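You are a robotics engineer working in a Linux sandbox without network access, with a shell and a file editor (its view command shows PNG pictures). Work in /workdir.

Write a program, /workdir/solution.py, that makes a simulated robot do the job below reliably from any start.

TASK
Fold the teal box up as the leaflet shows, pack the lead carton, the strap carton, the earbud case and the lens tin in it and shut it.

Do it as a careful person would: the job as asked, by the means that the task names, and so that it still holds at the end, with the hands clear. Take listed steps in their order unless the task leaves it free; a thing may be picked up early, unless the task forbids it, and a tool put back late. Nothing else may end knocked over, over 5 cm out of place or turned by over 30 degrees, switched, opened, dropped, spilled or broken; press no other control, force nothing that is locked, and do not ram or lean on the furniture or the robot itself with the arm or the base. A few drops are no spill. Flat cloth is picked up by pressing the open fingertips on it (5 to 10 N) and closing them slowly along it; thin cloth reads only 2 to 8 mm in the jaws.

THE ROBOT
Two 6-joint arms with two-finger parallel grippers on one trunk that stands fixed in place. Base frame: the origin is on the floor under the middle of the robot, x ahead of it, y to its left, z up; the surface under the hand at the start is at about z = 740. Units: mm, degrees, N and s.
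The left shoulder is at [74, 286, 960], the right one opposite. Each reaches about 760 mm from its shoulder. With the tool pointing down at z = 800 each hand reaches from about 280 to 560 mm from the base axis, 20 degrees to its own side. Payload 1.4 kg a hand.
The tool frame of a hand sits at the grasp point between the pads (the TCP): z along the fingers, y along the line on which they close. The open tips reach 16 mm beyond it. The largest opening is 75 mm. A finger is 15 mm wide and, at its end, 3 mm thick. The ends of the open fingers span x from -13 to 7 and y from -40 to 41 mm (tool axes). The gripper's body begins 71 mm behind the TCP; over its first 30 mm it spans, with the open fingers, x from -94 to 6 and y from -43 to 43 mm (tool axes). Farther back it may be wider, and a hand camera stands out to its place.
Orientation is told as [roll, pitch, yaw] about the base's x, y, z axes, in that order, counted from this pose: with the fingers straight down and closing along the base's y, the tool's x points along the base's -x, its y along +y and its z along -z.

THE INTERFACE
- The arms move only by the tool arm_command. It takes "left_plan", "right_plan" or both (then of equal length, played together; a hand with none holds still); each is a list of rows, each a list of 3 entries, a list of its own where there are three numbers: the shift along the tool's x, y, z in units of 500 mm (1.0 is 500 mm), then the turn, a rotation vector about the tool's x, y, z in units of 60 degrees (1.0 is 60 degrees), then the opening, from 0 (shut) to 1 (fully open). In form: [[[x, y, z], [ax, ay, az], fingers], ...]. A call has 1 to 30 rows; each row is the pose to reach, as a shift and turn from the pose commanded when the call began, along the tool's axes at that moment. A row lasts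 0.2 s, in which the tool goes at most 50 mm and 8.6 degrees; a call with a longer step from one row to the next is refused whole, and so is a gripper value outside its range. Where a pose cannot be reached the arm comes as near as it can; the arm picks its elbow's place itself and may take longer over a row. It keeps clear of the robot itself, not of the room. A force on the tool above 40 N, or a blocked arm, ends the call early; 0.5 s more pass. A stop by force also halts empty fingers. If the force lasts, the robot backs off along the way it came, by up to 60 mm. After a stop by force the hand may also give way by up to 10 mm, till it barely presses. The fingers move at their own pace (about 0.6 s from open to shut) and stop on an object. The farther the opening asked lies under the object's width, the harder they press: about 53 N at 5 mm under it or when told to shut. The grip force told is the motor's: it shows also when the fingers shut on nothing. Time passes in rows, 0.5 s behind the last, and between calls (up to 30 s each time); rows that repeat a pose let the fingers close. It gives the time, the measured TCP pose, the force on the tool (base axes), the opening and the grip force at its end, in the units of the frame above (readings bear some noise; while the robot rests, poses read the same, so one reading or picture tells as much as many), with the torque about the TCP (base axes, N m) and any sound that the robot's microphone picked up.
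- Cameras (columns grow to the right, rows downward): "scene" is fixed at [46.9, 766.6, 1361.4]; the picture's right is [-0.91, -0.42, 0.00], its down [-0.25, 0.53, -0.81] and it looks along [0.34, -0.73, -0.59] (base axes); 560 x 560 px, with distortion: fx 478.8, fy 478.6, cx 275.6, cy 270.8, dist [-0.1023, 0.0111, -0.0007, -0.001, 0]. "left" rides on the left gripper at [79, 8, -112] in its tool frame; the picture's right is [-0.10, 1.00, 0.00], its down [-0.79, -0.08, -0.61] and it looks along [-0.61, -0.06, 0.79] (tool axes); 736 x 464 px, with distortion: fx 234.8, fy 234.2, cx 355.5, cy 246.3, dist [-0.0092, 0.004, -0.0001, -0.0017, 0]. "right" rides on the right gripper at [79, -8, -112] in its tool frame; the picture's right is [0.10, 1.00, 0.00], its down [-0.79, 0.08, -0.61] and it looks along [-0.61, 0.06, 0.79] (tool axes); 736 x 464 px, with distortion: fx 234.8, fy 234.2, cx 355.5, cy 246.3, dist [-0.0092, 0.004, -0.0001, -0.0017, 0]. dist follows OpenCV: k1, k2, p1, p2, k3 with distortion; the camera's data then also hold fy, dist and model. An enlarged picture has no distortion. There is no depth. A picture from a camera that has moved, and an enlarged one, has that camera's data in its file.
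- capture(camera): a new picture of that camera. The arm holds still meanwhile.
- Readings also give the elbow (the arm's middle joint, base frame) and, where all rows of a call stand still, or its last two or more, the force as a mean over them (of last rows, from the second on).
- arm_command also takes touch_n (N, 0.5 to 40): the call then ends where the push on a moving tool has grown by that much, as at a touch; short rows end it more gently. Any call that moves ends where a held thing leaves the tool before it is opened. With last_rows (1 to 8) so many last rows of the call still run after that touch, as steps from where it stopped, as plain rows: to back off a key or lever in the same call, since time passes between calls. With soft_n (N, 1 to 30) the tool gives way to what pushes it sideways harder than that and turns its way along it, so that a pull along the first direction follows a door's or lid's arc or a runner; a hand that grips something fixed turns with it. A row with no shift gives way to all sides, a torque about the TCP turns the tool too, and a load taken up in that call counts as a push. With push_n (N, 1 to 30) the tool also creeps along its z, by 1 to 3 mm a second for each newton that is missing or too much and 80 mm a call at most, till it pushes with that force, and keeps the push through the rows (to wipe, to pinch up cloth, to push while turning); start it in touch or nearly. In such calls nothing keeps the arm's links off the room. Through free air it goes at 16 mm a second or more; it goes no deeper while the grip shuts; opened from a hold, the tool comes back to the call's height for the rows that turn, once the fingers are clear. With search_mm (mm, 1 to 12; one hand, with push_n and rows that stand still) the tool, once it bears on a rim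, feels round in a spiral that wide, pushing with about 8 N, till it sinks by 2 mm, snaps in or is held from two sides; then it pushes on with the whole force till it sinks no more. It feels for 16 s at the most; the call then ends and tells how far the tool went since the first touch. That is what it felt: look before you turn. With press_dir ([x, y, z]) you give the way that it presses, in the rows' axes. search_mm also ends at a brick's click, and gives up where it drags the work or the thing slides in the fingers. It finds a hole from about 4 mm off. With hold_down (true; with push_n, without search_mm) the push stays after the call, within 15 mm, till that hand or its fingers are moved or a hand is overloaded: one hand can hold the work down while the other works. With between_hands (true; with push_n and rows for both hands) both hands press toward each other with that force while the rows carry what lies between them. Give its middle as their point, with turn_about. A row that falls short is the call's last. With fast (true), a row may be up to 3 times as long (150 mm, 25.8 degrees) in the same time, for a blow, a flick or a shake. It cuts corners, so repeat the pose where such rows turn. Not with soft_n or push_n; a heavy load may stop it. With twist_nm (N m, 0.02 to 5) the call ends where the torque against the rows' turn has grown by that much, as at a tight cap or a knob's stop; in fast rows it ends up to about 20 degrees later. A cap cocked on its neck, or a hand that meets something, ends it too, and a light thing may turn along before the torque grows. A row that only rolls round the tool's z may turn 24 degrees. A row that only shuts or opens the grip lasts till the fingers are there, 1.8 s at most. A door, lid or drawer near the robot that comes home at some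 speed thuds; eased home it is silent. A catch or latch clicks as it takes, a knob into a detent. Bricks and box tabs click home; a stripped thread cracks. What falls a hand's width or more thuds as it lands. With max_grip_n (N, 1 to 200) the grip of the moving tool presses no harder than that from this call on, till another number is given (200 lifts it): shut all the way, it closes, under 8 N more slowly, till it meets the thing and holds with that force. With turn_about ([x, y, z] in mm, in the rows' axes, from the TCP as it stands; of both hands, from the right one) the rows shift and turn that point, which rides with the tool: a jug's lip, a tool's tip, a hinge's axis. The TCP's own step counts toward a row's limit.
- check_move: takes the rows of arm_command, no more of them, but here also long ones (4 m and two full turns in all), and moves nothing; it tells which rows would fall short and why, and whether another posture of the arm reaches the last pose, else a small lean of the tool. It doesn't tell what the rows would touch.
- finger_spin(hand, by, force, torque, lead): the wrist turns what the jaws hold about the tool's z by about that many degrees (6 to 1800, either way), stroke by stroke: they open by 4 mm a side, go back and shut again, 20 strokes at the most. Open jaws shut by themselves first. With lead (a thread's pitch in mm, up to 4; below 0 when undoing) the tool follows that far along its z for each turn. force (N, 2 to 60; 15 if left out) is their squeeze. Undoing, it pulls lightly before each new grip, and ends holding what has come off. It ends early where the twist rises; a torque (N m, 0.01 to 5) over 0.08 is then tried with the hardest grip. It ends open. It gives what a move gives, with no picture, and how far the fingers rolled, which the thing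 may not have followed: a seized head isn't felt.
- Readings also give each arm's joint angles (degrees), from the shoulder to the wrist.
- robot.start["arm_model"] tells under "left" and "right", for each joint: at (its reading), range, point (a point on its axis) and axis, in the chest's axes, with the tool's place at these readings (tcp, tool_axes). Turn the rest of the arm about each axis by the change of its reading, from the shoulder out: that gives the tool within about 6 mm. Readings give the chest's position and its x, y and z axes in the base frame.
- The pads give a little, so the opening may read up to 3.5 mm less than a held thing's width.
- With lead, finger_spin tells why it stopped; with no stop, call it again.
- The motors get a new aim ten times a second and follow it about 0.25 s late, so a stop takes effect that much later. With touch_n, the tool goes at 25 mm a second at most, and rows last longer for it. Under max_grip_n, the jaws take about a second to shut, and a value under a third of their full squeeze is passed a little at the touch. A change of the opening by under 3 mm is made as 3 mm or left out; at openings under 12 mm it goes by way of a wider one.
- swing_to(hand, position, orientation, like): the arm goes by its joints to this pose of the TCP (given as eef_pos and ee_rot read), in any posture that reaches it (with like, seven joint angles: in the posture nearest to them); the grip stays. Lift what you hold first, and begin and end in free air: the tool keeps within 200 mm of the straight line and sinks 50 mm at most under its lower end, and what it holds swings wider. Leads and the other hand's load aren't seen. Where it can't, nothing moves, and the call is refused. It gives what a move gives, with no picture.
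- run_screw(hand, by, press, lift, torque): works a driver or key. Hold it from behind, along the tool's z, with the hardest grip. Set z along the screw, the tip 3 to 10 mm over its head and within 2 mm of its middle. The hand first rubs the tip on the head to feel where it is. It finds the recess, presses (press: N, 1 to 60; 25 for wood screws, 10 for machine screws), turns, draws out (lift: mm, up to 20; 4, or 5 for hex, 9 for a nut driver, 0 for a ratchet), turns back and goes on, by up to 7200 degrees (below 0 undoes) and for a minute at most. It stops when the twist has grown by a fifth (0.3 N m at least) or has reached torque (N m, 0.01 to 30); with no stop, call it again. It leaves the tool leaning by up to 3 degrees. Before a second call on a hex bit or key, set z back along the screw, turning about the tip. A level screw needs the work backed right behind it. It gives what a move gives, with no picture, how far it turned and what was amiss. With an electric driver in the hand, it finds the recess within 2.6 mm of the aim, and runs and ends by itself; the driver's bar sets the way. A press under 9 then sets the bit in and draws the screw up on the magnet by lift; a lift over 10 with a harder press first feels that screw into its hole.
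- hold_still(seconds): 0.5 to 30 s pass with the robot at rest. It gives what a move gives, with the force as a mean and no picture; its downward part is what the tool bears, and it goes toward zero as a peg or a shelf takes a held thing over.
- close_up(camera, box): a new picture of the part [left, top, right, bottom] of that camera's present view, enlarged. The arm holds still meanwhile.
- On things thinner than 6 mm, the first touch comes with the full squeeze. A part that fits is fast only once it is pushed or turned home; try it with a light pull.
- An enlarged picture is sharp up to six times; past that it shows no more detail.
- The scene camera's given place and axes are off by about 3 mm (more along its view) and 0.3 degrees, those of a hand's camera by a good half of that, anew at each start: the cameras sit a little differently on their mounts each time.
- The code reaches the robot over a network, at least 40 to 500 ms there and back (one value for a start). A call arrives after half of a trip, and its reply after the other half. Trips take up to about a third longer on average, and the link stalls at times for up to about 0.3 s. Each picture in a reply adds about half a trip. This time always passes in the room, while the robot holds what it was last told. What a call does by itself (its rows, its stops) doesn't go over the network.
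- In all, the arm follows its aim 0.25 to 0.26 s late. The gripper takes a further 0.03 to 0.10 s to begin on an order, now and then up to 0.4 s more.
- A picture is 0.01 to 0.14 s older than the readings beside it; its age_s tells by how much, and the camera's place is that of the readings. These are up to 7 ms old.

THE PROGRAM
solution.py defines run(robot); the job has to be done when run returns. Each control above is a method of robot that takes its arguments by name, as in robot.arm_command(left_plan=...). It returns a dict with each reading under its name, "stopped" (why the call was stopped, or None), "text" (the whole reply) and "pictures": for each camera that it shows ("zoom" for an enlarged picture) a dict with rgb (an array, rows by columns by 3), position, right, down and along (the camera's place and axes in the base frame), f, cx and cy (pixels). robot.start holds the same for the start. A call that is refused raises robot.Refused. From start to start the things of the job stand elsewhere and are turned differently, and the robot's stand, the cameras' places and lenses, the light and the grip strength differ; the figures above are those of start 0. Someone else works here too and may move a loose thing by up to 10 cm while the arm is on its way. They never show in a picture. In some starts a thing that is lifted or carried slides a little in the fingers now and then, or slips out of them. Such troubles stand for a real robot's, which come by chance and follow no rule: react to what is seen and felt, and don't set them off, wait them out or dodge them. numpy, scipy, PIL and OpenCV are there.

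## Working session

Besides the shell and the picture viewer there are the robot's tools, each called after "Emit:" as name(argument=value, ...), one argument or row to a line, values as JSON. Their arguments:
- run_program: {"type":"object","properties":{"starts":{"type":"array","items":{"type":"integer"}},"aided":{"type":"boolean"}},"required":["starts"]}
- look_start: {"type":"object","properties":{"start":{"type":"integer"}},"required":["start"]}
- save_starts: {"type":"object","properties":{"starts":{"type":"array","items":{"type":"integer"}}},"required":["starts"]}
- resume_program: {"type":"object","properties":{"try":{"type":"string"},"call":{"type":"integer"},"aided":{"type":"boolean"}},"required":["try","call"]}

Start 0 reads:
clock: 0.0
left_eef_pos: [267.4, 44.7, 952.4]
left_ee_rot: [-0.8, -0.1, -0.8]
left_wrist_force: [-1.0, -0.1, -0.4]
left_wrist_torque: [-0.03, -0.01, 0.0]
left_finger_gap: 75.0
left_finger_force: 0.0
left_joint angles: [45.3, 18.7, 0.0, 89.0, 71.7, 89.5, 44.5]
left_elbow: [134.0, 226.0, 1210.1]
right_eef_pos: [315.0, -237.7, 1020.1]
right_ee_rot: [0.6, -0.1, 0.2]
right_wrist_force: [0.0, -0.6, -0.2]
right_wrist_torque: [0.0, 0.0, -0.02]
right_finger_gap: 75.0
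right_finger_force: 0.2
right_joint angles: [11.5, 7.7, 0.0, 87.2, 84.9, 89.4, 11.2]
right_elbow: [113.9, -289.1, 1222.1]
chest position: [0.1, -0.0, 960.0]
chest axes: [[1.0, -0.0002, 0.0], [0.0002, 1.0, 0.0], [0.0, 0.0, 1.0]]
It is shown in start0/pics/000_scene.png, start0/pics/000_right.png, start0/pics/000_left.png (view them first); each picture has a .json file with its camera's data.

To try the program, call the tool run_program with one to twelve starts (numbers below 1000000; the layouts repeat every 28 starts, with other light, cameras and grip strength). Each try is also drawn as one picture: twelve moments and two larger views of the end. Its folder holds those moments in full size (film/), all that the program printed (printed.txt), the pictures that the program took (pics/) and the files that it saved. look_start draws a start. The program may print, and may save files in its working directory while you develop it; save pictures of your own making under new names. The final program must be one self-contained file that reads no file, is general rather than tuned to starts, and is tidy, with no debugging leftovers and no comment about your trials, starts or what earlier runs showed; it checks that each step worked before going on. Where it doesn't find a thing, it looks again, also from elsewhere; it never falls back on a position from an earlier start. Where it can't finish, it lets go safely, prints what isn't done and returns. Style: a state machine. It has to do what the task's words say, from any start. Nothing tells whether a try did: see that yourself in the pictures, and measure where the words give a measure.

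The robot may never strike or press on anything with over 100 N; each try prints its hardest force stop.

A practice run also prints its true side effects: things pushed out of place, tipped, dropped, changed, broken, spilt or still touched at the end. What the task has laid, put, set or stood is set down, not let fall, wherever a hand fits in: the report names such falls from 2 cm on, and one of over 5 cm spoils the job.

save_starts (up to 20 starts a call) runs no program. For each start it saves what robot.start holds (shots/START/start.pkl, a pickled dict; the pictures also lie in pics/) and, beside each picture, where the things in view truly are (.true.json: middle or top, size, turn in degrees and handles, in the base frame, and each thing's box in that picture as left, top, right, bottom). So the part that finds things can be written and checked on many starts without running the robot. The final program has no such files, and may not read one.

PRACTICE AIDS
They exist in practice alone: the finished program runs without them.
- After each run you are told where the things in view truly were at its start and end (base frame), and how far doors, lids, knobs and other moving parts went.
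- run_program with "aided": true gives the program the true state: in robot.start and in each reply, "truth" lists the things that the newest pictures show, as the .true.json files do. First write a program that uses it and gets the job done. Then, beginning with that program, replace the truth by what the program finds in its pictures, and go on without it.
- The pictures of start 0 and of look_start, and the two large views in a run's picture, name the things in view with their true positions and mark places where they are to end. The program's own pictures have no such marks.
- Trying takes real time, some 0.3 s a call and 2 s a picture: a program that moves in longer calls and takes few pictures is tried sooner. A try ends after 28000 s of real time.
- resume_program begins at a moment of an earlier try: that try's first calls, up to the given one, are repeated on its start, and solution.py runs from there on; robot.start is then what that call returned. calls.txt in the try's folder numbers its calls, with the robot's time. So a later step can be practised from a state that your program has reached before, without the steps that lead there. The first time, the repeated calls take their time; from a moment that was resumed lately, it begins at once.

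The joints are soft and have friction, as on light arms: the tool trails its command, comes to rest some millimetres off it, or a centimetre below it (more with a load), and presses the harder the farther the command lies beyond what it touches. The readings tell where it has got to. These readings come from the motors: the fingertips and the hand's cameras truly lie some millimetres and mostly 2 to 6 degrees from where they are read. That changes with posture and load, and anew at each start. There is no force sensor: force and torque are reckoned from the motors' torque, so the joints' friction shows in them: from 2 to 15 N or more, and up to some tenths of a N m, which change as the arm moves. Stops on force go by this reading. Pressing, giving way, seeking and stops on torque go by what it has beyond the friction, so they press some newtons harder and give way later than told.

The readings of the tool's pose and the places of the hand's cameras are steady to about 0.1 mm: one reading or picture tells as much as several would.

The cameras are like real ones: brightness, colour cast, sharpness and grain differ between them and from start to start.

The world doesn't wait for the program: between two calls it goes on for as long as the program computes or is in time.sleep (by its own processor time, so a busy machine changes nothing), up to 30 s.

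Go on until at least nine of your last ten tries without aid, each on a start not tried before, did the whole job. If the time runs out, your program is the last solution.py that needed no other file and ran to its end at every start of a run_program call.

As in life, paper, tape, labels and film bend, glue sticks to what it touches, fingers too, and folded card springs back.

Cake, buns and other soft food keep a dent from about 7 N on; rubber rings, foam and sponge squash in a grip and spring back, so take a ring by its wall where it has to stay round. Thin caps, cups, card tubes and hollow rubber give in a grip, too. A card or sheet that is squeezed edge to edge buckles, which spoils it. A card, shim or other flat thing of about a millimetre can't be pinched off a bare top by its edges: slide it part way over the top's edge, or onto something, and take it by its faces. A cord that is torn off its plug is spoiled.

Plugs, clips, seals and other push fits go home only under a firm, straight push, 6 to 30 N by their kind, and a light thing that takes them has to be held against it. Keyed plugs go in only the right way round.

```bash
cd /workdir; ls -laR . | head -50; cat start0/pics/*.json; nproc; free -g; python3 -V; pip list 2>/dev/null
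```

```text
.:
total 16
drwxr-xr-x  4 agent agent 4096 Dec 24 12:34 .
drwxr-xr-x 22 root  root  4096 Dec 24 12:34 ..
drwxr-xr-x  2 agent agent 4096 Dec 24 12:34 pics
drwxr-xr-x  3 agent agent 4096 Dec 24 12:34 start0

./pics:
total 8
drwxr-xr-x 2 agent agent 4096 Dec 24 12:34 .
drwxr-xr-x 4 agent agent 4096 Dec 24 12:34 ..

./start0:
total 12
drwxr-xr-x 3 agent agent 4096 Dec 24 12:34 .
drwxr-xr-x 4 agent agent 4096 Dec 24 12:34 ..
drwxr-xr-x 2 agent agent 4096 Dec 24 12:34 pics

./start0/pics:
total 1348
drwxr-xr-x 2 agent agent   4096 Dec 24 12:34 .
drwxr-xr-x 3 agent agent   4096 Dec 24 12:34 ..
-rw-r--r-- 1 agent agent    272 Jan  1  1970 000_left.json
-rw-r--r-- 1 agent agent 410660 Jan  1  1970 000_left.png
-rw-r--r-- 1 agent agent    275 Jan  1  1970 000_right.json
-rw-r--r-- 1 agent agent 508389 Jan  1  1970 000_right.png
-rw-r--r-- 1 agent agent    275 Jan  1  1970 000_scene.json
-rw-r--r-- 1 agent agent 432920 Jan  1  1970 000_scene.png
{"position": [189.0, 53.7, 1065.5], "right": [0.1129, 0.9935, -0.014], "down": [0.7859, -0.0807, 0.613], "along": [0.6078, -0.0803, -0.79], "f": 234.8, "cx": 355.5, "cy": 246.3, "fy": 234.2, "dist": [-0.0092, 0.004, -0.0001, -0.0017, 0], "model": "radial", "age_s": 0.054}{"position": [237.5, -248.0, 1132.3], "right": [-0.0998, 0.995, 0.0104], "down": [0.7873, 0.0726, 0.6123], "along": [0.6084, 0.0694, -0.7906], "f": 234.8, "cx": 355.5, "cy": 246.3, "fy": 234.2, "dist": [-0.0092, 0.004, -0.0001, -0.0017, 0], "model": "radial", "age_s": 0.028}{"position": [46.9, 766.6, 1361.4], "right": [-0.9053, -0.4248, 0.0], "down": [-0.2495, 0.5317, -0.8094], "along": [0.3438, -0.7327, -0.5873], "f": 478.8, "cx": 275.6, "cy": 270.8, "fy": 478.6, "dist": [-0.1023, 0.0111, -0.0007, -0.001, 0], "model": "radial", "age_s": 0.089}2
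               total        used        free      shared  buff/cache   available
Mem:               3           0           3           0           0           3
Swap:              0           0           0
Python 3.13.15
```

View /workdir/start0/pics/000_scene.png

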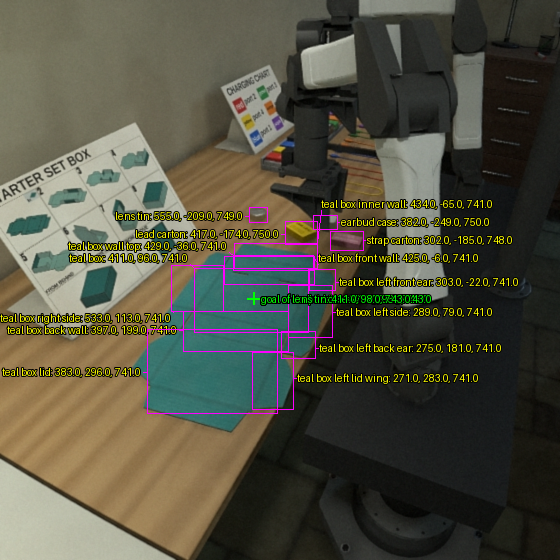

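View /workdir/start0/pics/000_right.png

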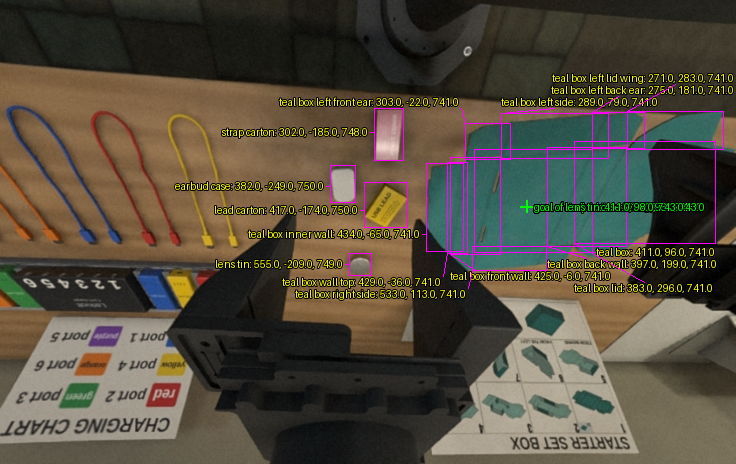

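View /workdir/start0/pics/000_left.png

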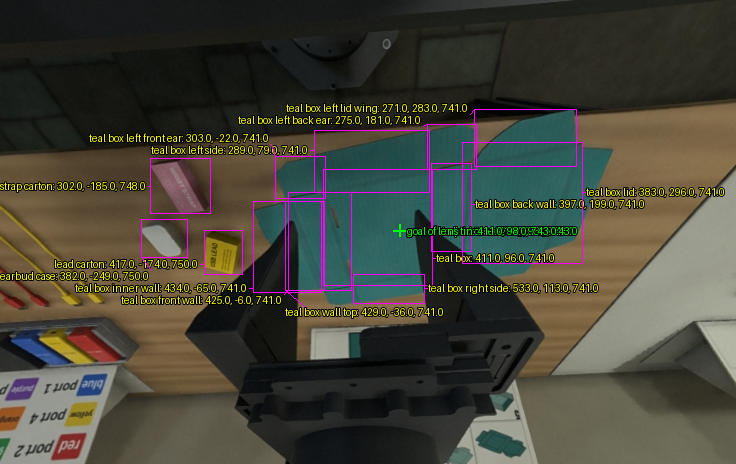

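Emit:
save_starts(
  starts=[0,1,2,3,4,5,6,7,8,9,10,11,12,13],
)

```text
shots/0: start.pkl, pics/000_scene.true.json, pics/000_right.true.json, pics/000_left.true.json
shots/1: start.pkl, pics/000_scene.true.json, pics/000_right.true.json, pics/000_left.true.json
shots/2: start.pkl, pics/000_scene.true.json, pics/000_right.true.json, pics/000_left.true.json
shots/3: start.pkl, pics/000_scene.true.json, pics/000_right.true.json, pics/000_left.true.json
shots/4: start.pkl, pics/000_scene.true.json, pics/000_right.true.json, pics/000_left.true.json
shots/5: start.pkl, pics/000_scene.true.json, pics/000_right.true.json, pics/000_left.true.json
shots/6: start.pkl, pics/000_scene.true.json, pics/000_right.true.json, pics/000_left.true.json
shots/7: start.pkl, pics/000_scene.true.json, pics/000_right.true.json, pics/000_left.true.json
shots/8: start.pkl, pics/000_scene.true.json, pics/000_right.true.json, pics/000_left.true.json
shots/9: start.pkl, pics/000_scene.true.json, pics/000_right.true.json, pics/000_left.true.json
shots/10: start.pkl, pics/000_scene.true.json, pics/000_right.true.json, pics/000_left.true.json
shots/11: start.pkl, pics/000_scene.true.json, pics/000_right.true.json, pics/000_left.true.json
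shots/12: start.pkl, pics/000_scene.true.json, pics/000_right.true.json, pics/000_left.true.json
shots/13: start.pkl, pics/000_scene.true.json, pics/000_right.true.json, pics/000_left.true.json
```

Emit:
save_starts(
  starts=[14,15,16,17,18,19,20,21,22,23,24,25,26,27],
)

```text
shots/14: start.pkl, pics/000_scene.true.json, pics/000_right.true.json, pics/000_left.true.json
shots/15: start.pkl, pics/000_scene.true.json, pics/000_right.true.json, pics/000_left.true.json
shots/16: start.pkl, pics/000_scene.true.json, pics/000_right.true.json, pics/000_left.true.json
shots/17: start.pkl, pics/000_scene.true.json, pics/000_right.true.json, pics/000_left.true.json
shots/18: start.pkl, pics/000_scene.true.json, pics/000_right.true.json, pics/000_left.true.json
shots/19: start.pkl, pics/000_scene.true.json, pics/000_right.true.json, pics/000_left.true.json
shots/20: start.pkl, pics/000_scene.true.json, pics/000_right.true.json, pics/000_left.true.json
shots/21: start.pkl, pics/000_scene.true.json, pics/000_right.true.json, pics/000_left.true.json
shots/22: start.pkl, pics/000_scene.true.json, pics/000_right.true.json, pics/000_left.true.json
shots/23: start.pkl, pics/000_scene.true.json, pics/000_right.true.json, pics/000_left.true.json
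shots/24: start.pkl, pics/000_scene.true.json, pics/000_right.true.json, pics/000_left.true.json
shots/25: start.pkl, pics/000_scene.true.json, pics/000_right.true.json, pics/000_left.true.json
shots/26: start.pkl, pics/000_scene.true.json, pics/000_right.true.json, pics/000_left.true.json
shots/27: start.pkl, pics/000_scene.true.json, pics/000_right.true.json, pics/000_left.true.json
```

```bash
cd /workdir; ls -R shots/0; cat shots/0/pics/000_scene.true.json; echo; python3 -c "
import pickle
d=pickle.load(open('shots/0/start.pkl','rb'))
for k,v in d.items():
    if k=='pictures':
        for c,p in v.items(): print(c,{a:(b.shape if a=='rgb' else b) for a,b in p.items()})
    else: print(k,repr(v))
"; python3 -c "
import numpy, scipy, cv2, PIL
print(numpy.__version__, scipy.__version__, cv2.__version__, PIL.__version__)"; python3 -c "import matplotlib"; python3 -c "import mujoco"; which gcc g++ cc
```

```text
shots/0:
pics
start.pkl

shots/0/pics:
000_left.json
000_left.png
000_left.true.json
000_right.json
000_right.png
000_right.true.json
000_scene.json
000_scene.png
000_scene.true.json
{"time_s": 0.0, "things": [{"name": "teal box", "centre": [411.0, 96.0, 741.0], "size": [193.0, 153.0, 3.0], "yaw": 8.0, "tilt": 0, "foot_top_z": [740.0, 743.0], "box": [194, 268, 308, 332]}, {"name": "lead carton", "centre": [417.0, -174.0, 750.0], "size": [66.0, 46.0, 20.0], "yaw": 153.0, "tilt": 0, "foot_top_z": [740.0, 760.0], "box": [285, 221, 317, 244]}, {"name": "teal box inside", "top": [411.0, 98.0, 743.0], "size": [166.0, 116.0], "yaw": 8.0}, {"name": "strap carton", "centre": [302.0, -185.0, 748.0], "size": [70.0, 36.0, 17.0], "yaw": 4.0, "tilt": 0, "foot_top_z": [740.0, 757.0], "box": [330, 231, 363, 250]}, {"name": "earbud case", "centre": [382.0, -249.0, 750.0], "size":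 [58.0, 38.0, 21.0], "yaw": 7.0, "tilt": 0, "foot_top_z": [740.0, 761.0], "box": [313, 215, 337, 229]}, {"name": "lens tin", "centre": [555.0, -209.0, 749.0], "size": [46.0, 46.0, 18.0], "yaw": -145.0, "tilt": 0, "foot_top_z": [740.0, 758.0], "box": [249, 207, 267, 222]}, {"name": "teal box left side", "centre": [289.0, 79.0, 741.0], "moves": "turns", "axis": [-0.14, 0.99, 0.0], "pivot": [315.0, 83.0, 741.0], "now": 0.0, "shut_open": [90.0, 0.0], "box": [288, 285, 332, 337]}, {"name": "teal box left front ear", "centre": [303.0, -22.0, 741.0], "handles": [[317.0, -43.0, 741.0]], "moves": "turns", "axis": [-0.99, -0.14, 0.0], "pivot": [299.0, 7.0, 741.0], "now": -0.0, "shut_open": [90.0, 0.0], "box": [309, 269, 335, 290]}, {"name": "teal box left back ear", "centre": [275.0, 181.0, 741.0], "handles": [[282.0, 205.0, 741.0]], "moves": "turns", "axis": [0.99, 0.14, 0.0], "pivot": [278.0, 152.0, 741.0], "now": 0.0, "shut_open": [90.0, 0.0], "box": [281, 331, 315, 358]}, {"name": "teal box front wall", "centre": [425.0, -6.0, 741.0], "moves": "turns", "axis": [-0.99, -0.14, 0.0], "pivot": [422.0, 20.0, 741.0], "now": -0.0, "shut_open": [90.0, 0.0], "box": [224, 256, 314, 284]}, {"name": "teal box wall top", "centre": [429.0, -36.0, 741.0], "moves": "turns", "axis": [-0.99, -0.14, 0.0], "pivot": [429.0, -32.0, 741.0], "now": -0.0, "shut_open": [90.0, 0.0], "box": [233, 255, 313, 270]}, {"name": "teal box back wall", "centre": [397.0, 199.0, 741.0], "moves": "turns", "axis": [0.99, 0.14, 0.0], "pivot": [400.0, 172.0, 741.0], "now": -0.0, "shut_open": [90.0, 0.0], "box": [183, 311, 288, 351]}, {"name": "teal box inner wall", "centre": [434.0, -65.0, 741.0], "handles": [[436.0, -83.0, 741.0]], "moves": "turns", "axis": [-0.99, -0.14, 0.0], "pivot": [430.0, -39.0, 741.0], "now": -0.0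, "shut_open": [90.0, 0.0], "box": [234, 243, 317, 268]}, {"name": "teal box left lid wing", "centre": [271.0, 283.0, 741.0], "handles": [[253.0, 293.0, 741.0]], "moves": "turns", "axis": [-0.14, 0.99, 0.0], "pivot": [292.0, 283.0, 741.0], "now": 0.0, "shut_open": [90.0, 0.0], "box": [252, 352, 293, 409]}, {"name": "teal box lid", "centre": [383.0, 296.0, 741.0], "moves": "turns", "axis": [0.99, 0.14, 0.0], "pivot": [393.0, 225.0, 741.0], "now": 0.0, "shut_open": [90.0, 0.0], "box": [147, 329, 277, 413]}, {"name": "teal box right side", "centre": [533.0, 113.0, 741.0], "moves": "turns", "axis": [0.14, -0.99, 0.0], "pivot": [507.0, 110.0, 741.0], "now": 0.0, "shut_open": [90.0, 0.0], "box": [171, 265, 223, 311]}]}
stopped None
text 'clock: 0.0\nleft_eef_pos: [267.4, 44.7, 952.4]\nleft_ee_rot: [-0.8, -0.1, -0.8]\nleft_wrist_force: [-1.0, -0.1, -0.4]\nleft_wrist_torque: [-0.03, -0.01, 0.0]\nleft_finger_gap: 75.0\nleft_finger_force: 0.0\nleft_joint angles: [45.3, 18.7, 0.0, 89.0, 71.7, 89.5, 44.5]\nleft_elbow: [134.0, 226.0, 1210.1]\nright_eef_pos: [315.0, -237.7, 1020.1]\nright_ee_rot: [0.6, -0.1, 0.2]\nright_wrist_force: [0.0, -0.6, -0.2]\nright_wrist_torque: [0.0, 0.0, -0.02]\nright_finger_gap: 75.0\nright_finger_force: 0.2\nright_joint angles: [11.5, 7.7, 0.0, 87.2, 84.9, 89.4, 11.2]\nright_elbow: [113.9, -289.1, 1222.1]\nchest position: [0.1, -0.0, 960.0]\nchest axes: [[1.0, -0.0002, 0.0], [0.0002, 1.0, 0.0], [0.0, 0.0, 1.0]]'
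clock 0.0
left_eef_pos [267.4, 44.7, 952.4]
left_ee_rot [-0.8, -0.1, -0.8]
left_wrist_force [-1.0, -0.1, -0.4]
left_wrist_torque [-0.03, -0.01, 0.0]
left_finger_gap 75.0
left_finger_force 0.0
left_joint angles [45.3, 18.7, 0.0, 89.0, 71.7, 89.5, 44.5]
left_elbow [134.0, 226.0, 1210.1]
right_eef_pos [315.0, -237.7, 1020.1]
right_ee_rot [0.6, -0.1, 0.2]
right_wrist_force [0.0, -0.6, -0.2]
right_wrist_torque [0.0, 0.0, -0.02]
right_finger_gap 75.0
right_finger_force 0.2
right_joint angles [11.5, 7.7, 0.0, 87.2, 84.9, 89.4, 11.2]
right_elbow [113.9, -289.1, 1222.1]
chest position [0.1, -0.0, 960.0]
chest axes [[1.0, -0.0002, 0.0], [0.0002, 1.0, 0.0], [0.0, 0.0, 1.0]]
scene {'position': array([  46.9,  766.6, 1361.4]), 'right': array([-0.9053, -0.4248,  0.    ]), 'down': array([-0.2495,  0.5317, -0.8094]), 'along': array([ 0.3438, -0.7327, -0.5873]), 'f': 478.8, 'cx': 275.6, 'cy': 270.8, 'fy': 478.6, 'dist': array([-0.1023,  0.0111, -0.0007, -0.001 ,  0.    ]), 'model': 'radial', 'age_s': 0.089, 'rgb': (560, 560, 3)}
right {'position': array([ 237.5, -248. , 1132.3]), 'right': array([-0.0998,  0.995 ,  0.0104]), 'down': array([0.7873, 0.0726, 0.6123]), 'along': array([ 0.6084,  0.0694, -0.7906]), 'f': 234.8, 'cx': 355.5, 'cy': 246.3, 'fy': 234.2, 'dist': array([-0.0092,  0.004 , -0.0001, -0.0017,  0.    ]), 'model': 'radial', 'age_s': 0.028, 'rgb': (464, 736, 3)}
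left {'position': array([ 189. ,   53.7, 1065.5]), 'right': array([ 0.1129,  0.9935, -0.014 ]), 'down': array([ 0.7859, -0.0807,  0.613 ]), 'along': array([ 0.6078, -0.0803, -0.79  ]), 'f': 234.8, 'cx': 355.5, 'cy': 246.3, 'fy': 234.2, 'dist': array([-0.0092,  0.004 , -0.0001, -0.0017,  0.    ]), 'model': 'radial', 'age_s': 0.054, 'rgb': (464, 736, 3)}
arm_model {'left': {'at': [45.28, 18.67, 0.0, 89.01, 71.7, 89.48, 44.49], 'range': [[-148.0, 173.0], [-88.0, 118.0], [0.0, 0.0], [2.0, 175.0], [-88.0, 88.0], [2.0, 178.0], [-118.0, 118.0]], 'point': [[60.0, 300.0, -40.9], [74.1, 285.8, 0.0], [74.1, 285.8, 0.0], [133.5, 225.7, 250.1], [310.6, 46.9, 232.9], [339.0, 18.3, 159.3], [311.2, 45.8, 123.6]], 'axis': [[0.0, 0.0, -1.0], [0.7106, 0.7036, 0.0], [0.0, 0.0, 0.0], [0.7106, 0.7036, 0.0], [0.7106, 0.7036, 0.0], [0.7036, -0.7105, 0.0108], [-0.0012, 0.014, 0.9999]], 'slides': [False, False, False, False, False, False, False], 'tcp': [267.4, 44.6, -7.5], 'tool_axes': [[-0.9999, 0.0138, -0.0014], [0.0138, 0.9998, -0.014], [0.0012, -0.014, -0.9999]]}, 'right': {'at': [11.47, 7.71, 0.0, 87.2, 84.91, 89.41, 11.24], 'range': [[-148.0, 173.0], [-88.0, 118.0], [0.0, 0.0], [2.0, 175.0], [-88.0, 88.0], [2.0, 178.0], [-118.0, 118.0]], 'point': [[60.0, -300.0, -40.9], [79.6, -296.0, 0.0], [79.6, -296.0, 0.0], [114.3, -289.0, 261.6], [358.6, -239.4, 300.4], [397.5, -231.5, 226.5], [358.8, -239.0, 191.1]], 'axis': [[0.0, 0.0, 1.0], [-0.1988, 0.98, 0.0], [0.0, 0.0, 0.0], [-0.1988, 0.98, 0.0], [-0.1988, 0.98, 0.0], [-0.98, -0.1988, -0.0031], [0.001, 0.0108, -0.9999]], 'slides': [False, False, False, False, False, False, False], 'tcp': [315.0, -237.8, 60.1], 'tool_axes': [[-1.0, -0.0041, -0.001], [-0.0041, 0.9999, 0.0108], [0.001, 0.0108, -0.9999]]}}
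2.3.5 1.16.1 4.12.0 12.3.0Traceback (most recent call last):
  File "<string>", line 1, in <module>
    import matplotlib
ModuleNotFoundError: No module named 'matplotlib'
which: no gcc in (/usr/local/sbin:/usr/local/bin:/usr/sbin:/usr/bin:/sbin:/bin)
which: no g++ in (/usr/local/sbin:/usr/local/bin:/usr/sbin:/usr/bin:/sbin:/bin)
which: no cc in (/usr/local/sbin:/usr/local/bin:/usr/sbin:/usr/bin:/sbin:/bin)
```

```bash
cd /workdir; mkdir -p tmp dev; cat > dev/sum.py <<'E'
import json,pickle,numpy as np,cv2
for s in range(28):
    T={}
    for c in ['scene','left','right']:
        for t in json.load(open(f'shots/{s}/pics/000_{c}.true.json'))['things']:
            T[t['name']]=t
    d=pickle.load(open(f'shots/{s}/start.pkl','rb'))
    b=T['teal box']
    print(s,'box',b['centre'],b['size'],b['yaw'],'ax',T['teal box front wall']['axis'], 'L',d['left_eef_pos'],'R',d['right_eef_pos'], d['chest position'])
    for n in ['lead carton','strap carton','earbud case','lens tin']:
        if n in T: print('     ',n,T[n]['centre'],T[n]['size'],T[n]['yaw'])
    print('    ',[k for k in T if k not in ['lead carton','strap carton','earbud case','lens tin'] and not k.startswith('teal box')])
ims=[cv2.imread(f'shots/{s}/pics/000_scene.png') for s in range(28)]
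for k in range(0,28,12):
    g=ims[k:k+12]
    while len(g)<12: g.append(np.zeros_like(ims[0]))
    cv2.imwrite(f'tmp/sc{k}.png',np.vstack([np.hstack([cv2.resize(x,(480,480)) for x in g[i:i+4]]) for i in (0,4,8)]))
E
python3 dev/sum.py
```

```text
0 box [411.0, 96.0, 741.0] [193.0, 153.0, 3.0] 8.0 ax [-0.99, -0.14, 0.0] L [267.4, 44.7, 952.4] R [315.0, -237.7, 1020.1] [0.1, -0.0, 960.0]
      lead carton [417.0, -174.0, 750.0] [66.0, 46.0, 20.0] 153.0
      strap carton [302.0, -185.0, 748.0] [70.0, 36.0, 17.0] 4.0
      earbud case [382.0, -249.0, 750.0] [58.0, 38.0, 21.0] 7.0
      lens tin [555.0, -209.0, 749.0] [46.0, 46.0, 18.0] -145.0
     []
1 box [479.0, 168.0, 742.0] [193.0, 153.0, 3.0] 34.0 ax [-0.83, -0.56, 0.0] L [308.1, 122.0, 955.3] R [335.2, -207.0, 954.4] [0.0, -0.0, 960.0]
      lead carton [446.0, -254.0, 750.0] [66.0, 46.0, 20.0] -37.0
      strap carton [332.0, -99.0, 748.0] [70.0, 36.0, 17.0] 152.0
      earbud case [475.0, -332.0, 750.0] [58.0, 38.0, 21.0] 178.0
      lens tin [476.0, -134.0, 749.0] [46.0, 46.0, 18.0] 157.0
     ['yellow lead']
2 box [443.0, 135.0, 741.0] [193.0, 153.0, 3.0] 21.0 ax [-0.93, -0.36, 0.0] L [262.6, 71.3, 1007.8] R [382.5, -240.4, 950.5] [0.1, 0.2, 960.0]
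      lead carton [640.0, -77.0, 750.0] [66.0, 46.0, 20.0] 171.0
      strap carton [488.0, -340.0, 748.0] [70.0, 36.0, 17.0] 154.0
      earbud case [401.0, -159.0, 750.0] [58.0, 38.0, 21.0] -165.0
      lens tin [538.0, -107.0, 749.0] [46.0, 46.0, 18.0] 85.0
     ['yellow lead', 'small yellow plug']
3 box [432.0, 239.0, 741.0] [193.0, 153.0, 3.0] 16.0 ax [-0.96, -0.27, 0.0] L [316.1, 237.3, 994.6] R [260.2, -82.4, 1005.0] [0.0, 0.2, 960.0]
      lead carton [380.0, -137.0, 750.0] [66.0, 46.0, 20.0] -63.0
      strap carton [336.0, -39.0, 748.0] [70.0, 36.0, 17.0] 165.0
      earbud case [280.0, 82.0, 750.0] [58.0, 38.0, 21.0] 9.0
      lens tin [660.0, -38.0, 749.0] [46.0, 46.0, 18.0] -95.0
     []
4 box [455.0, 130.0, 741.0] [193.0, 153.0, 3.0] 7.0 ax [-0.99, -0.13, 0.0] L [319.1, 89.4, 951.2] R [304.9, -131.5, 995.1] [0.0, -0.1, 959.9]
      lead carton [529.0, -162.0, 750.0] [66.0, 46.0, 20.0] -53.0
      strap carton [489.0, -53.0, 751.0] [70.0, 36.0, 17.0] -91.0
      earbud case [391.0, -218.0, 750.0] [58.0, 38.0, 21.0] -175.0
      lens tin [615.0, -84.0, 749.0] [46.0, 46.0, 18.0] 29.0
     []
5 box [412.0, 183.0, 742.0] [193.0, 153.0, 3.0] -2.0 ax [-1.0, 0.03, 0.0] L [312.9, 121.5, 998.2] R [291.3, -160.1, 1000.2] [0.1, 0.2, 959.9]
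      lead carton [335.0, -237.0, 750.0] [66.0, 46.0, 20.0] 164.0
      strap carton [438.0, -128.0, 748.0] [70.0, 36.0, 17.0] 73.0
      earbud case [516.0, -91.0, 750.0] [58.0, 38.0, 21.0] -104.0
      lens tin [583.0, -99.0, 749.0] [46.0, 46.0, 18.0] 95.0
     ['yellow lead']
6 box [526.0, 80.0, 741.0] [193.0, 153.0, 3.0] 18.0 ax [-0.95, -0.3, 0.0] L [260.7, 77.0, 987.8] R [290.5, -163.7, 986.0] [0.1, 0.0, 960.1]
      lead carton [549.0, -358.0, 750.0] [66.0, 46.0, 20.0] 5.0
      strap carton [432.0, -143.0, 748.0] [70.0, 36.0, 17.0] -178.0
      earbud case [495.0, -219.0, 750.0] [58.0, 38.0, 21.0] 13.0
      lens tin [621.0, -219.0, 749.0] [46.0, 46.0, 18.0] 92.0
     []Traceback (most recent call last):
  File "/workdir/dev/sum.py", line 9, in <module>
    print(s,'box',b['centre'],b['size'],b['yaw'],'ax',T['teal box front wall']['axis'], 'L',d['left_eef_pos'],'R',d['right_eef_pos'], d['chest position'])
                                                      ~^^^^^^^^^^^^^^^^^^^^^^^
KeyError: 'teal box front wall'
```

```bash
cd /workdir; sed -i "s/'ax',T\['teal box front wall'\]\['axis'\],/'lid',T.get('teal box lid',{}).get('centre'),/" dev/sum.py; python3 dev/sum.py
```

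```text
0 box [411.0, 96.0, 741.0] [193.0, 153.0, 3.0] 8.0 lid [383.0, 296.0, 741.0] L [267.4, 44.7, 952.4] R [315.0, -237.7, 1020.1] [0.1, -0.0, 960.0]
      lead carton [417.0, -174.0, 750.0] [66.0, 46.0, 20.0] 153.0
      strap carton [302.0, -185.0, 748.0] [70.0, 36.0, 17.0] 4.0
      earbud case [382.0, -249.0, 750.0] [58.0, 38.0, 21.0] 7.0
      lens tin [555.0, -209.0, 749.0] [46.0, 46.0, 18.0] -145.0
     []
1 box [479.0, 168.0, 742.0] [193.0, 153.0, 3.0] 34.0 lid [366.0, 335.0, 741.0] L [308.1, 122.0, 955.3] R [335.2, -207.0, 954.4] [0.0, -0.0, 960.0]
      lead carton [446.0, -254.0, 750.0] [66.0, 46.0, 20.0] -37.0
      strap carton [332.0, -99.0, 748.0] [70.0, 36.0, 17.0] 152.0
      earbud case [475.0, -332.0, 750.0] [58.0, 38.0, 21.0] 178.0
      lens tin [476.0, -134.0, 749.0] [46.0, 46.0, 18.0] 157.0
     ['yellow lead']
2 box [443.0, 135.0, 741.0] [193.0, 153.0, 3.0] 21.0 lid None L [262.6, 71.3, 1007.8] R [382.5, -240.4, 950.5] [0.1, 0.2, 960.0]
      lead carton [640.0, -77.0, 750.0] [66.0, 46.0, 20.0] 171.0
      strap carton [488.0, -340.0, 748.0] [70.0, 36.0, 17.0] 154.0
      earbud case [401.0, -159.0, 750.0] [58.0, 38.0, 21.0] -165.0
      lens tin [538.0, -107.0, 749.0] [46.0, 46.0, 18.0] 85.0
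     ['yellow lead', 'small yellow plug']
3 box [432.0, 239.0, 741.0] [193.0, 153.0, 3.0] 16.0 lid [377.0, 432.0, 741.0] L [316.1, 237.3, 994.6] R [260.2, -82.4, 1005.0] [0.0, 0.2, 960.0]
      lead carton [380.0, -137.0, 750.0] [66.0, 46.0, 20.0] -63.0
      strap carton [336.0, -39.0, 748.0] [70.0, 36.0, 17.0] 165.0
      earbud case [280.0, 82.0, 750.0] [58.0, 38.0, 21.0] 9.0
      lens tin [660.0, -38.0, 749.0] [46.0, 46.0, 18.0] -95.0
     []
4 box [455.0, 130.0, 741.0] [193.0, 153.0, 3.0] 7.0 lid [429.0, 330.0, 741.0] L [319.1, 89.4, 951.2] R [304.9, -131.5, 995.1] [0.0, -0.1, 959.9]
      lead carton [529.0, -162.0, 750.0] [66.0, 46.0, 20.0] -53.0
      strap carton [489.0, -53.0, 751.0] [70.0, 36.0, 17.0] -91.0
      earbud case [391.0, -218.0, 750.0] [58.0, 38.0, 21.0] -175.0
      lens tin [615.0, -84.0, 749.0] [46.0, 46.0, 18.0] 29.0
     []
5 box [412.0, 183.0, 742.0] [193.0, 153.0, 3.0] -2.0 lid None L [312.9, 121.5, 998.2] R [291.3, -160.1, 1000.2] [0.1, 0.2, 959.9]
      lead carton [335.0, -237.0, 750.0] [66.0, 46.0, 20.0] 164.0
      strap carton [438.0, -128.0, 748.0] [70.0, 36.0, 17.0] 73.0
      earbud case [516.0, -91.0, 750.0] [58.0, 38.0, 21.0] -104.0
      lens tin [583.0, -99.0, 749.0] [46.0, 46.0, 18.0] 95.0
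     ['yellow lead']
6 box [526.0, 80.0, 741.0] [193.0, 153.0, 3.0] 18.0 lid [465.0, 272.0, 741.0] L [260.7, 77.0, 987.8] R [290.5, -163.7, 986.0] [0.1, 0.0, 960.1]
      lead carton [549.0, -358.0, 750.0] [66.0, 46.0, 20.0] 5.0
      strap carton [432.0, -143.0, 748.0] [70.0, 36.0, 17.0] -178.0
      earbud case [495.0, -219.0, 750.0] [58.0, 38.0, 21.0] 13.0
      lens tin [621.0, -219.0, 749.0] [46.0, 46.0, 18.0] 92.0
     []
7 box [505.0, 202.0, 742.0] [193.0, 153.0, 3.0] -168.0 lid [545.0, 5.0, 741.0] L [320.3, 84.6, 956.1] R [309.7, -538.0, 956.4] [0.1, -0.1, 960.0]
      lead carton [400.0, -324.0, 750.0] [66.0, 46.0, 20.0] 105.0
      strap carton [344.0, -96.0, 748.0] [70.0, 36.0, 17.0] 17.0
      earbud case [523.0, -173.0, 750.0] [58.0, 38.0, 21.0] 165.0
      lens tin [412.0, -215.0, 749.0] [46.0, 46.0, 18.0] 24.0
     ['yellow lead', 'large yellow plug', 'small red plug', 'small yellow plug']
8 box [489.0, 246.0, 741.0] [193.0, 153.0, 3.0] 3.0 lid None L [354.9, 166.2, 950.4] R [314.3, -105.1, 985.2] [-0.1, 0.1, 960.0]
      lead carton [560.0, -9.0, 750.0] [66.0, 46.0, 20.0] -21.0
      strap carton [444.0, -24.0, 748.0] [70.0, 36.0, 17.0] 129.0
      earbud case [376.0, -189.0, 750.0] [58.0, 38.0, 21.0] -145.0
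      lens tin [471.0, -222.0, 749.0] [46.0, 46.0, 18.0] 22.0
     []
9 box [458.0, 20.0, 742.0] [193.0, 153.0, 3.0] 14.0 lid [410.0, 215.0, 741.0] L [266.7, 60.7, 956.0] R [310.8, -242.4, 954.3] [-0.0, 0.0, 959.9]
      lead carton [567.0, -281.0, 750.0] [66.0, 46.0, 20.0] 11.0
      strap carton [431.0, -235.0, 748.0] [70.0, 36.0, 17.0] -114.0
      earbud case [673.0, -199.0, 750.0] [58.0, 38.0, 21.0] 43.0
      lens tin [368.0, -323.0, 749.0] [46.0, 46.0, 18.0] -74.0
     []
10 box [523.0, 106.0, 741.0] [193.0, 153.0, 3.0] 16.0 lid [468.0, 299.0, 741.0] L [323.6, 84.4, 950.4] R [322.8, -226.6, 1017.8] [-0.1, 0.1, 959.9]
      lead carton [466.0, -158.0, 750.0] [66.0, 46.0, 20.0] 32.0
      strap carton [382.0, -235.0, 748.0] [70.0, 36.0, 17.0] 3.0
      earbud case [596.0, -134.0, 750.0] [58.0, 38.0, 21.0] 117.0
      lens tin [556.0, -216.0, 749.0] [46.0, 46.0, 18.0] -125.0
     ['yellow lead']
11 box [506.0, 214.0, 742.0] [193.0, 153.0, 3.0] -18.0 lid None L [303.1, 135.8, 1001.2] R [269.0, -453.1, 952.6] [-0.2, -0.1, 959.9]
      lead carton [659.0, -133.0, 750.0] [66.0, 46.0, 20.0] 50.0
      strap carton [431.0, -84.0, 748.0] [70.0, 36.0, 17.0] 88.0
      earbud case [538.0, -169.0, 750.0] [58.0, 38.0, 21.0] -142.0
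      lens tin [537.0, -90.0, 749.0] [46.0, 46.0, 18.0] 98.0
     ['yellow lead', 'large yellow plug', 'small yellow plug', 'small red plug']
12 box [436.0, 150.0, 741.0] [193.0, 153.0, 3.0] -14.0 lid None L [320.8, 91.9, 950.2] R [294.7, -154.1, 1020.0] [-0.0, 0.1, 959.9]
      lead carton [489.0, -225.0, 750.0] [66.0, 46.0, 20.0] -101.0
      strap carton [325.0, -96.0, 748.0] [70.0, 36.0, 17.0] -114.0
      earbud case [497.0, -125.0, 750.0] [58.0, 38.0, 21.0] -131.0
      lens tin [342.0, -189.0, 749.0] [46.0, 46.0, 18.0] -72.0
     []
13 box [408.0, 222.0, 741.0] [193.0, 153.0, 3.0] -2.0 lid None L [348.1, 185.6, 950.6] R [287.0, -426.1, 947.7] [0.1, -0.0, 960.0]
      lead carton [307.0, 8.0, 752.0] [66.0, 46.0, 20.0] 44.0
      strap carton [447.0, -49.0, 748.0] [70.0, 36.0, 17.0] 55.0
      earbud case [327.0, -90.0, 750.0] [58.0, 38.0, 21.0] 180.0
      lens tin [569.0, -43.0, 749.0] [46.0, 46.0, 18.0] 65.0
     ['yellow lead']
14 box [552.0, 134.0, 741.0] [193.0, 153.0, 3.0] 28.0 lid [456.0, 311.0, 741.0] L [320.2, 83.3, 951.3] R [296.1, -152.0, 1021.9] [0.0, -0.0, 960.1]
      lead carton [452.0, -122.0, 750.0] [66.0, 46.0, 20.0] 84.0
      strap carton [648.0, -208.0, 748.0] [70.0, 36.0, 17.0] 71.0
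      earbud case [765.0, -116.0, 750.0] [58.0, 38.0, 21.0] 33.0
      lens tin [535.0, -136.0, 749.0] [46.0, 46.0, 18.0] 38.0
     []
15 box [503.0, 228.0, 741.0] [193.0, 153.0, 3.0] -13.0 lid None L [291.8, 161.1, 1019.7] R [349.6, -491.5, 952.4] [-0.1, 0.0, 960.1]
      lead carton [417.0, -166.0, 750.0] [66.0, 46.0, 20.0] 10.0
      strap carton [390.0, -9.0, 748.0] [70.0, 36.0, 17.0] 159.0
      earbud case [631.0, -14.0, 750.0] [58.0, 38.0, 21.0] -103.0
      lens tin [504.0, -85.0, 749.0] [46.0, 46.0, 18.0] 103.0
     ['yellow lead', 'small red plug', 'large yellow plug', 'small yellow plug']
16 box [389.0, 210.0, 742.0] [193.0, 153.0, 3.0] 11.0 lid None L [295.9, 155.2, 998.1] R [265.3, -78.4, 1014.4] [-0.0, 0.0, 960.1]
      lead carton [424.0, -203.0, 750.0] [66.0, 46.0, 20.0] 160.0
      strap carton [587.0, 56.0, 748.0] [70.0, 36.0, 17.0] -97.0
      earbud case [383.0, -83.0, 750.0] [58.0, 38.0, 21.0] 99.0
      lens tin [317.0, -201.0, 749.0] [46.0, 46.0, 18.0] -45.0
     []
17 box [465.0, 149.0, 741.0] [193.0, 153.0, 3.0] 31.0 lid [362.0, 322.0, 741.0] L [309.5, 118.6, 950.1] R [351.2, -176.3, 950.4] [0.1, 0.0, 959.9]
      lead carton [382.0, -224.0, 750.0] [66.0, 46.0, 20.0] -108.0
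      strap carton [477.0, -112.0, 748.0] [70.0, 36.0, 17.0] 139.0
      earbud case [574.0, -110.0, 750.0] [58.0, 38.0, 21.0] 10.0
      lens tin [650.0, -168.0, 749.0] [46.0, 46.0, 18.0] -102.0
     []
18 box [454.0, 106.0, 742.0] [193.0, 153.0, 3.0] 170.0 lid [419.0, -92.0, 741.0] L [272.2, 11.4, 956.7] R [356.1, -278.9, 955.0] [-0.1, 0.1, 960.0]
      lead carton [364.0, -331.0, 750.0] [66.0, 46.0, 20.0] 145.0
      strap carton [256.0, -303.0, 748.0] [70.0, 36.0, 17.0] 67.0
      earbud case [546.0, -336.0, 750.0] [58.0, 38.0, 21.0] 54.0
      lens tin [556.0, -248.0, 749.0] [46.0, 46.0, 18.0] 50.0
     ['yellow lead', 'small yellow plug']
19 box [423.0, 229.0, 741.0] [193.0, 153.0, 3.0] 1.0 lid None L [294.0, 156.3, 1007.0] R [272.7, -446.0, 996.8] [-0.0, -0.1, 960.0]
      lead carton [386.0, -80.0, 750.0] [66.0, 46.0, 20.0] 45.0
      strap carton [631.0, -160.0, 748.0] [70.0, 36.0, 17.0] -58.0
      earbud case [598.0, -39.0, 750.0] [58.0, 38.0, 21.0] -107.0
      lens tin [547.0, -162.0, 749.0] [46.0, 46.0, 18.0] -83.0
     ['yellow lead']
20 box [411.0, 226.0, 741.0] [193.0, 153.0, 3.0] 19.0 lid None L [342.6, 194.2, 950.4] R [284.1, -432.2, 1003.2] [0.0, 0.0, 959.9]
      lead carton [393.0, -41.0, 750.0] [66.0, 46.0, 20.0] 77.0
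      strap carton [267.0, -40.0, 748.0] [70.0, 36.0, 17.0] -106.0
      earbud case [511.0, -18.0, 750.0] [58.0, 38.0, 21.0] 95.0
      lens tin [330.0, -183.0, 749.0] [46.0, 46.0, 18.0] 6.0
     ['yellow lead']
21 box [425.0, 74.0, 742.0] [193.0, 153.0, 3.0] -12.0 lid None L [267.9, 57.7, 997.3] R [376.8, -267.1, 954.9] [-0.0, 0.0, 959.9]
      lead carton [290.0, -280.0, 750.0] [66.0, 46.0, 20.0] 10.0
      strap carton [261.0, -156.0, 748.0] [70.0, 36.0, 17.0] -124.0
      earbud case [482.0, -197.0, 750.0] [58.0, 38.0, 21.0] -115.0
      lens tin [395.0, -191.0, 749.0] [46.0, 46.0, 18.0] 164.0
     ['small yellow plug', 'yellow lead', 'large yellow plug']
22 box [392.0, 174.0, 741.0] [193.0, 153.0, 3.0] -23.0 lid None L [306.8, 133.3, 1013.8] R [355.7, -168.0, 950.3] [0.0, -0.0, 960.0]
      lead carton [337.0, -11.0, 753.0] [66.0, 46.0, 20.0] -56.0
      strap carton [495.0, -51.0, 748.0] [70.0, 36.0, 17.0] -72.0
      earbud case [593.0, -161.0, 750.0] [58.0, 38.0, 21.0] 179.0
      lens tin [449.0, -156.0, 749.0] [46.0, 46.0, 18.0] 119.0
     ['yellow lead', 'small yellow plug']
23 box [429.0, 115.0, 741.0] [193.0, 153.0, 3.0] 12.0 lid None L [266.7, 45.3, 952.6] R [286.2, -562.9, 951.5] [0.2, 0.1, 960.0]
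      lead carton [562.0, -315.0, 750.0] [66.0, 46.0, 20.0] -177.0
      strap carton [545.0, -232.0, 748.0] [70.0, 36.0, 17.0] -99.0
      earbud case [680.0, -118.0, 750.0] [58.0, 38.0, 21.0] 106.0
      lens tin [376.0, -247.0, 749.0] [46.0, 46.0, 18.0] 146.0
     ['yellow lead', 'large yellow plug']
24 box [366.0, 320.0, 741.0] [193.0, 153.0, 3.0] 29.0 lid None L [303.3, 256.0, 989.0] R [302.6, -388.8, 947.0] [0.2, -0.2, 960.0]
      lead carton [277.0, 42.0, 750.0] [66.0, 46.0, 20.0] 108.0
      strap carton [373.0, 11.0, 748.0] [70.0, 36.0, 17.0] -166.0
      earbud case [499.0, 28.0, 750.0] [58.0, 38.0, 21.0] -11.0
      lens tin [347.0, -156.0, 749.0] [46.0, 46.0, 18.0] -60.0
     ['yellow lead', 'large yellow plug', 'small red plug', 'small yellow plug']
25 box [491.0, 51.0, 741.0] [193.0, 153.0, 3.0] 2.0 lid [484.0, 252.0, 741.0] L [267.0, 48.6, 974.5] R [327.5, -219.4, 1002.6] [0.1, -0.1, 960.1]
      lead carton [540.0, -238.0, 750.0] [66.0, 46.0, 20.0] -154.0
      strap carton [730.0, -163.0, 748.0] [70.0, 36.0, 17.0] -172.0
      earbud case [435.0, -252.0, 750.0] [58.0, 38.0, 21.0] -78.0
      lens tin [680.0, -246.0, 749.0] [46.0, 46.0, 18.0] -39.0
     []
26 box [451.0, 101.0, 741.0] [193.0, 153.0, 3.0] 1.0 lid None L [272.2, 25.4, 984.9] R [306.7, -246.7, 949.8] [0.0, 0.1, 960.1]
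      lead carton [348.0, -240.0, 750.0] [66.0, 46.0, 20.0] 31.0
      strap carton [307.0, -84.0, 748.0] [70.0, 36.0, 17.0] 18.0
      earbud case [502.0, -375.0, 750.0] [58.0, 38.0, 21.0] 60.0
      lens tin [497.0, -198.0, 749.0] [46.0, 46.0, 18.0] 52.0
     ['yellow lead', 'small yellow plug']
27 box [482.0, 164.0, 741.0] [193.0, 153.0, 3.0] 12.0 lid None L [268.3, 55.8, 992.4] R [381.1, -207.5, 950.3] [-0.1, -0.1, 960.0]
      lead carton [419.0, -257.0, 750.0] [66.0, 46.0, 20.0] -150.0
      strap carton [392.0, -153.0, 748.0] [70.0, 36.0, 17.0] -25.0
      earbud case [418.0, -351.0, 750.0] [58.0, 38.0, 21.0] 172.0
      lens tin [536.0, -148.0, 749.0] [46.0, 46.0, 18.0] 54.0
     ['yellow lead', 'small yellow plug']
```

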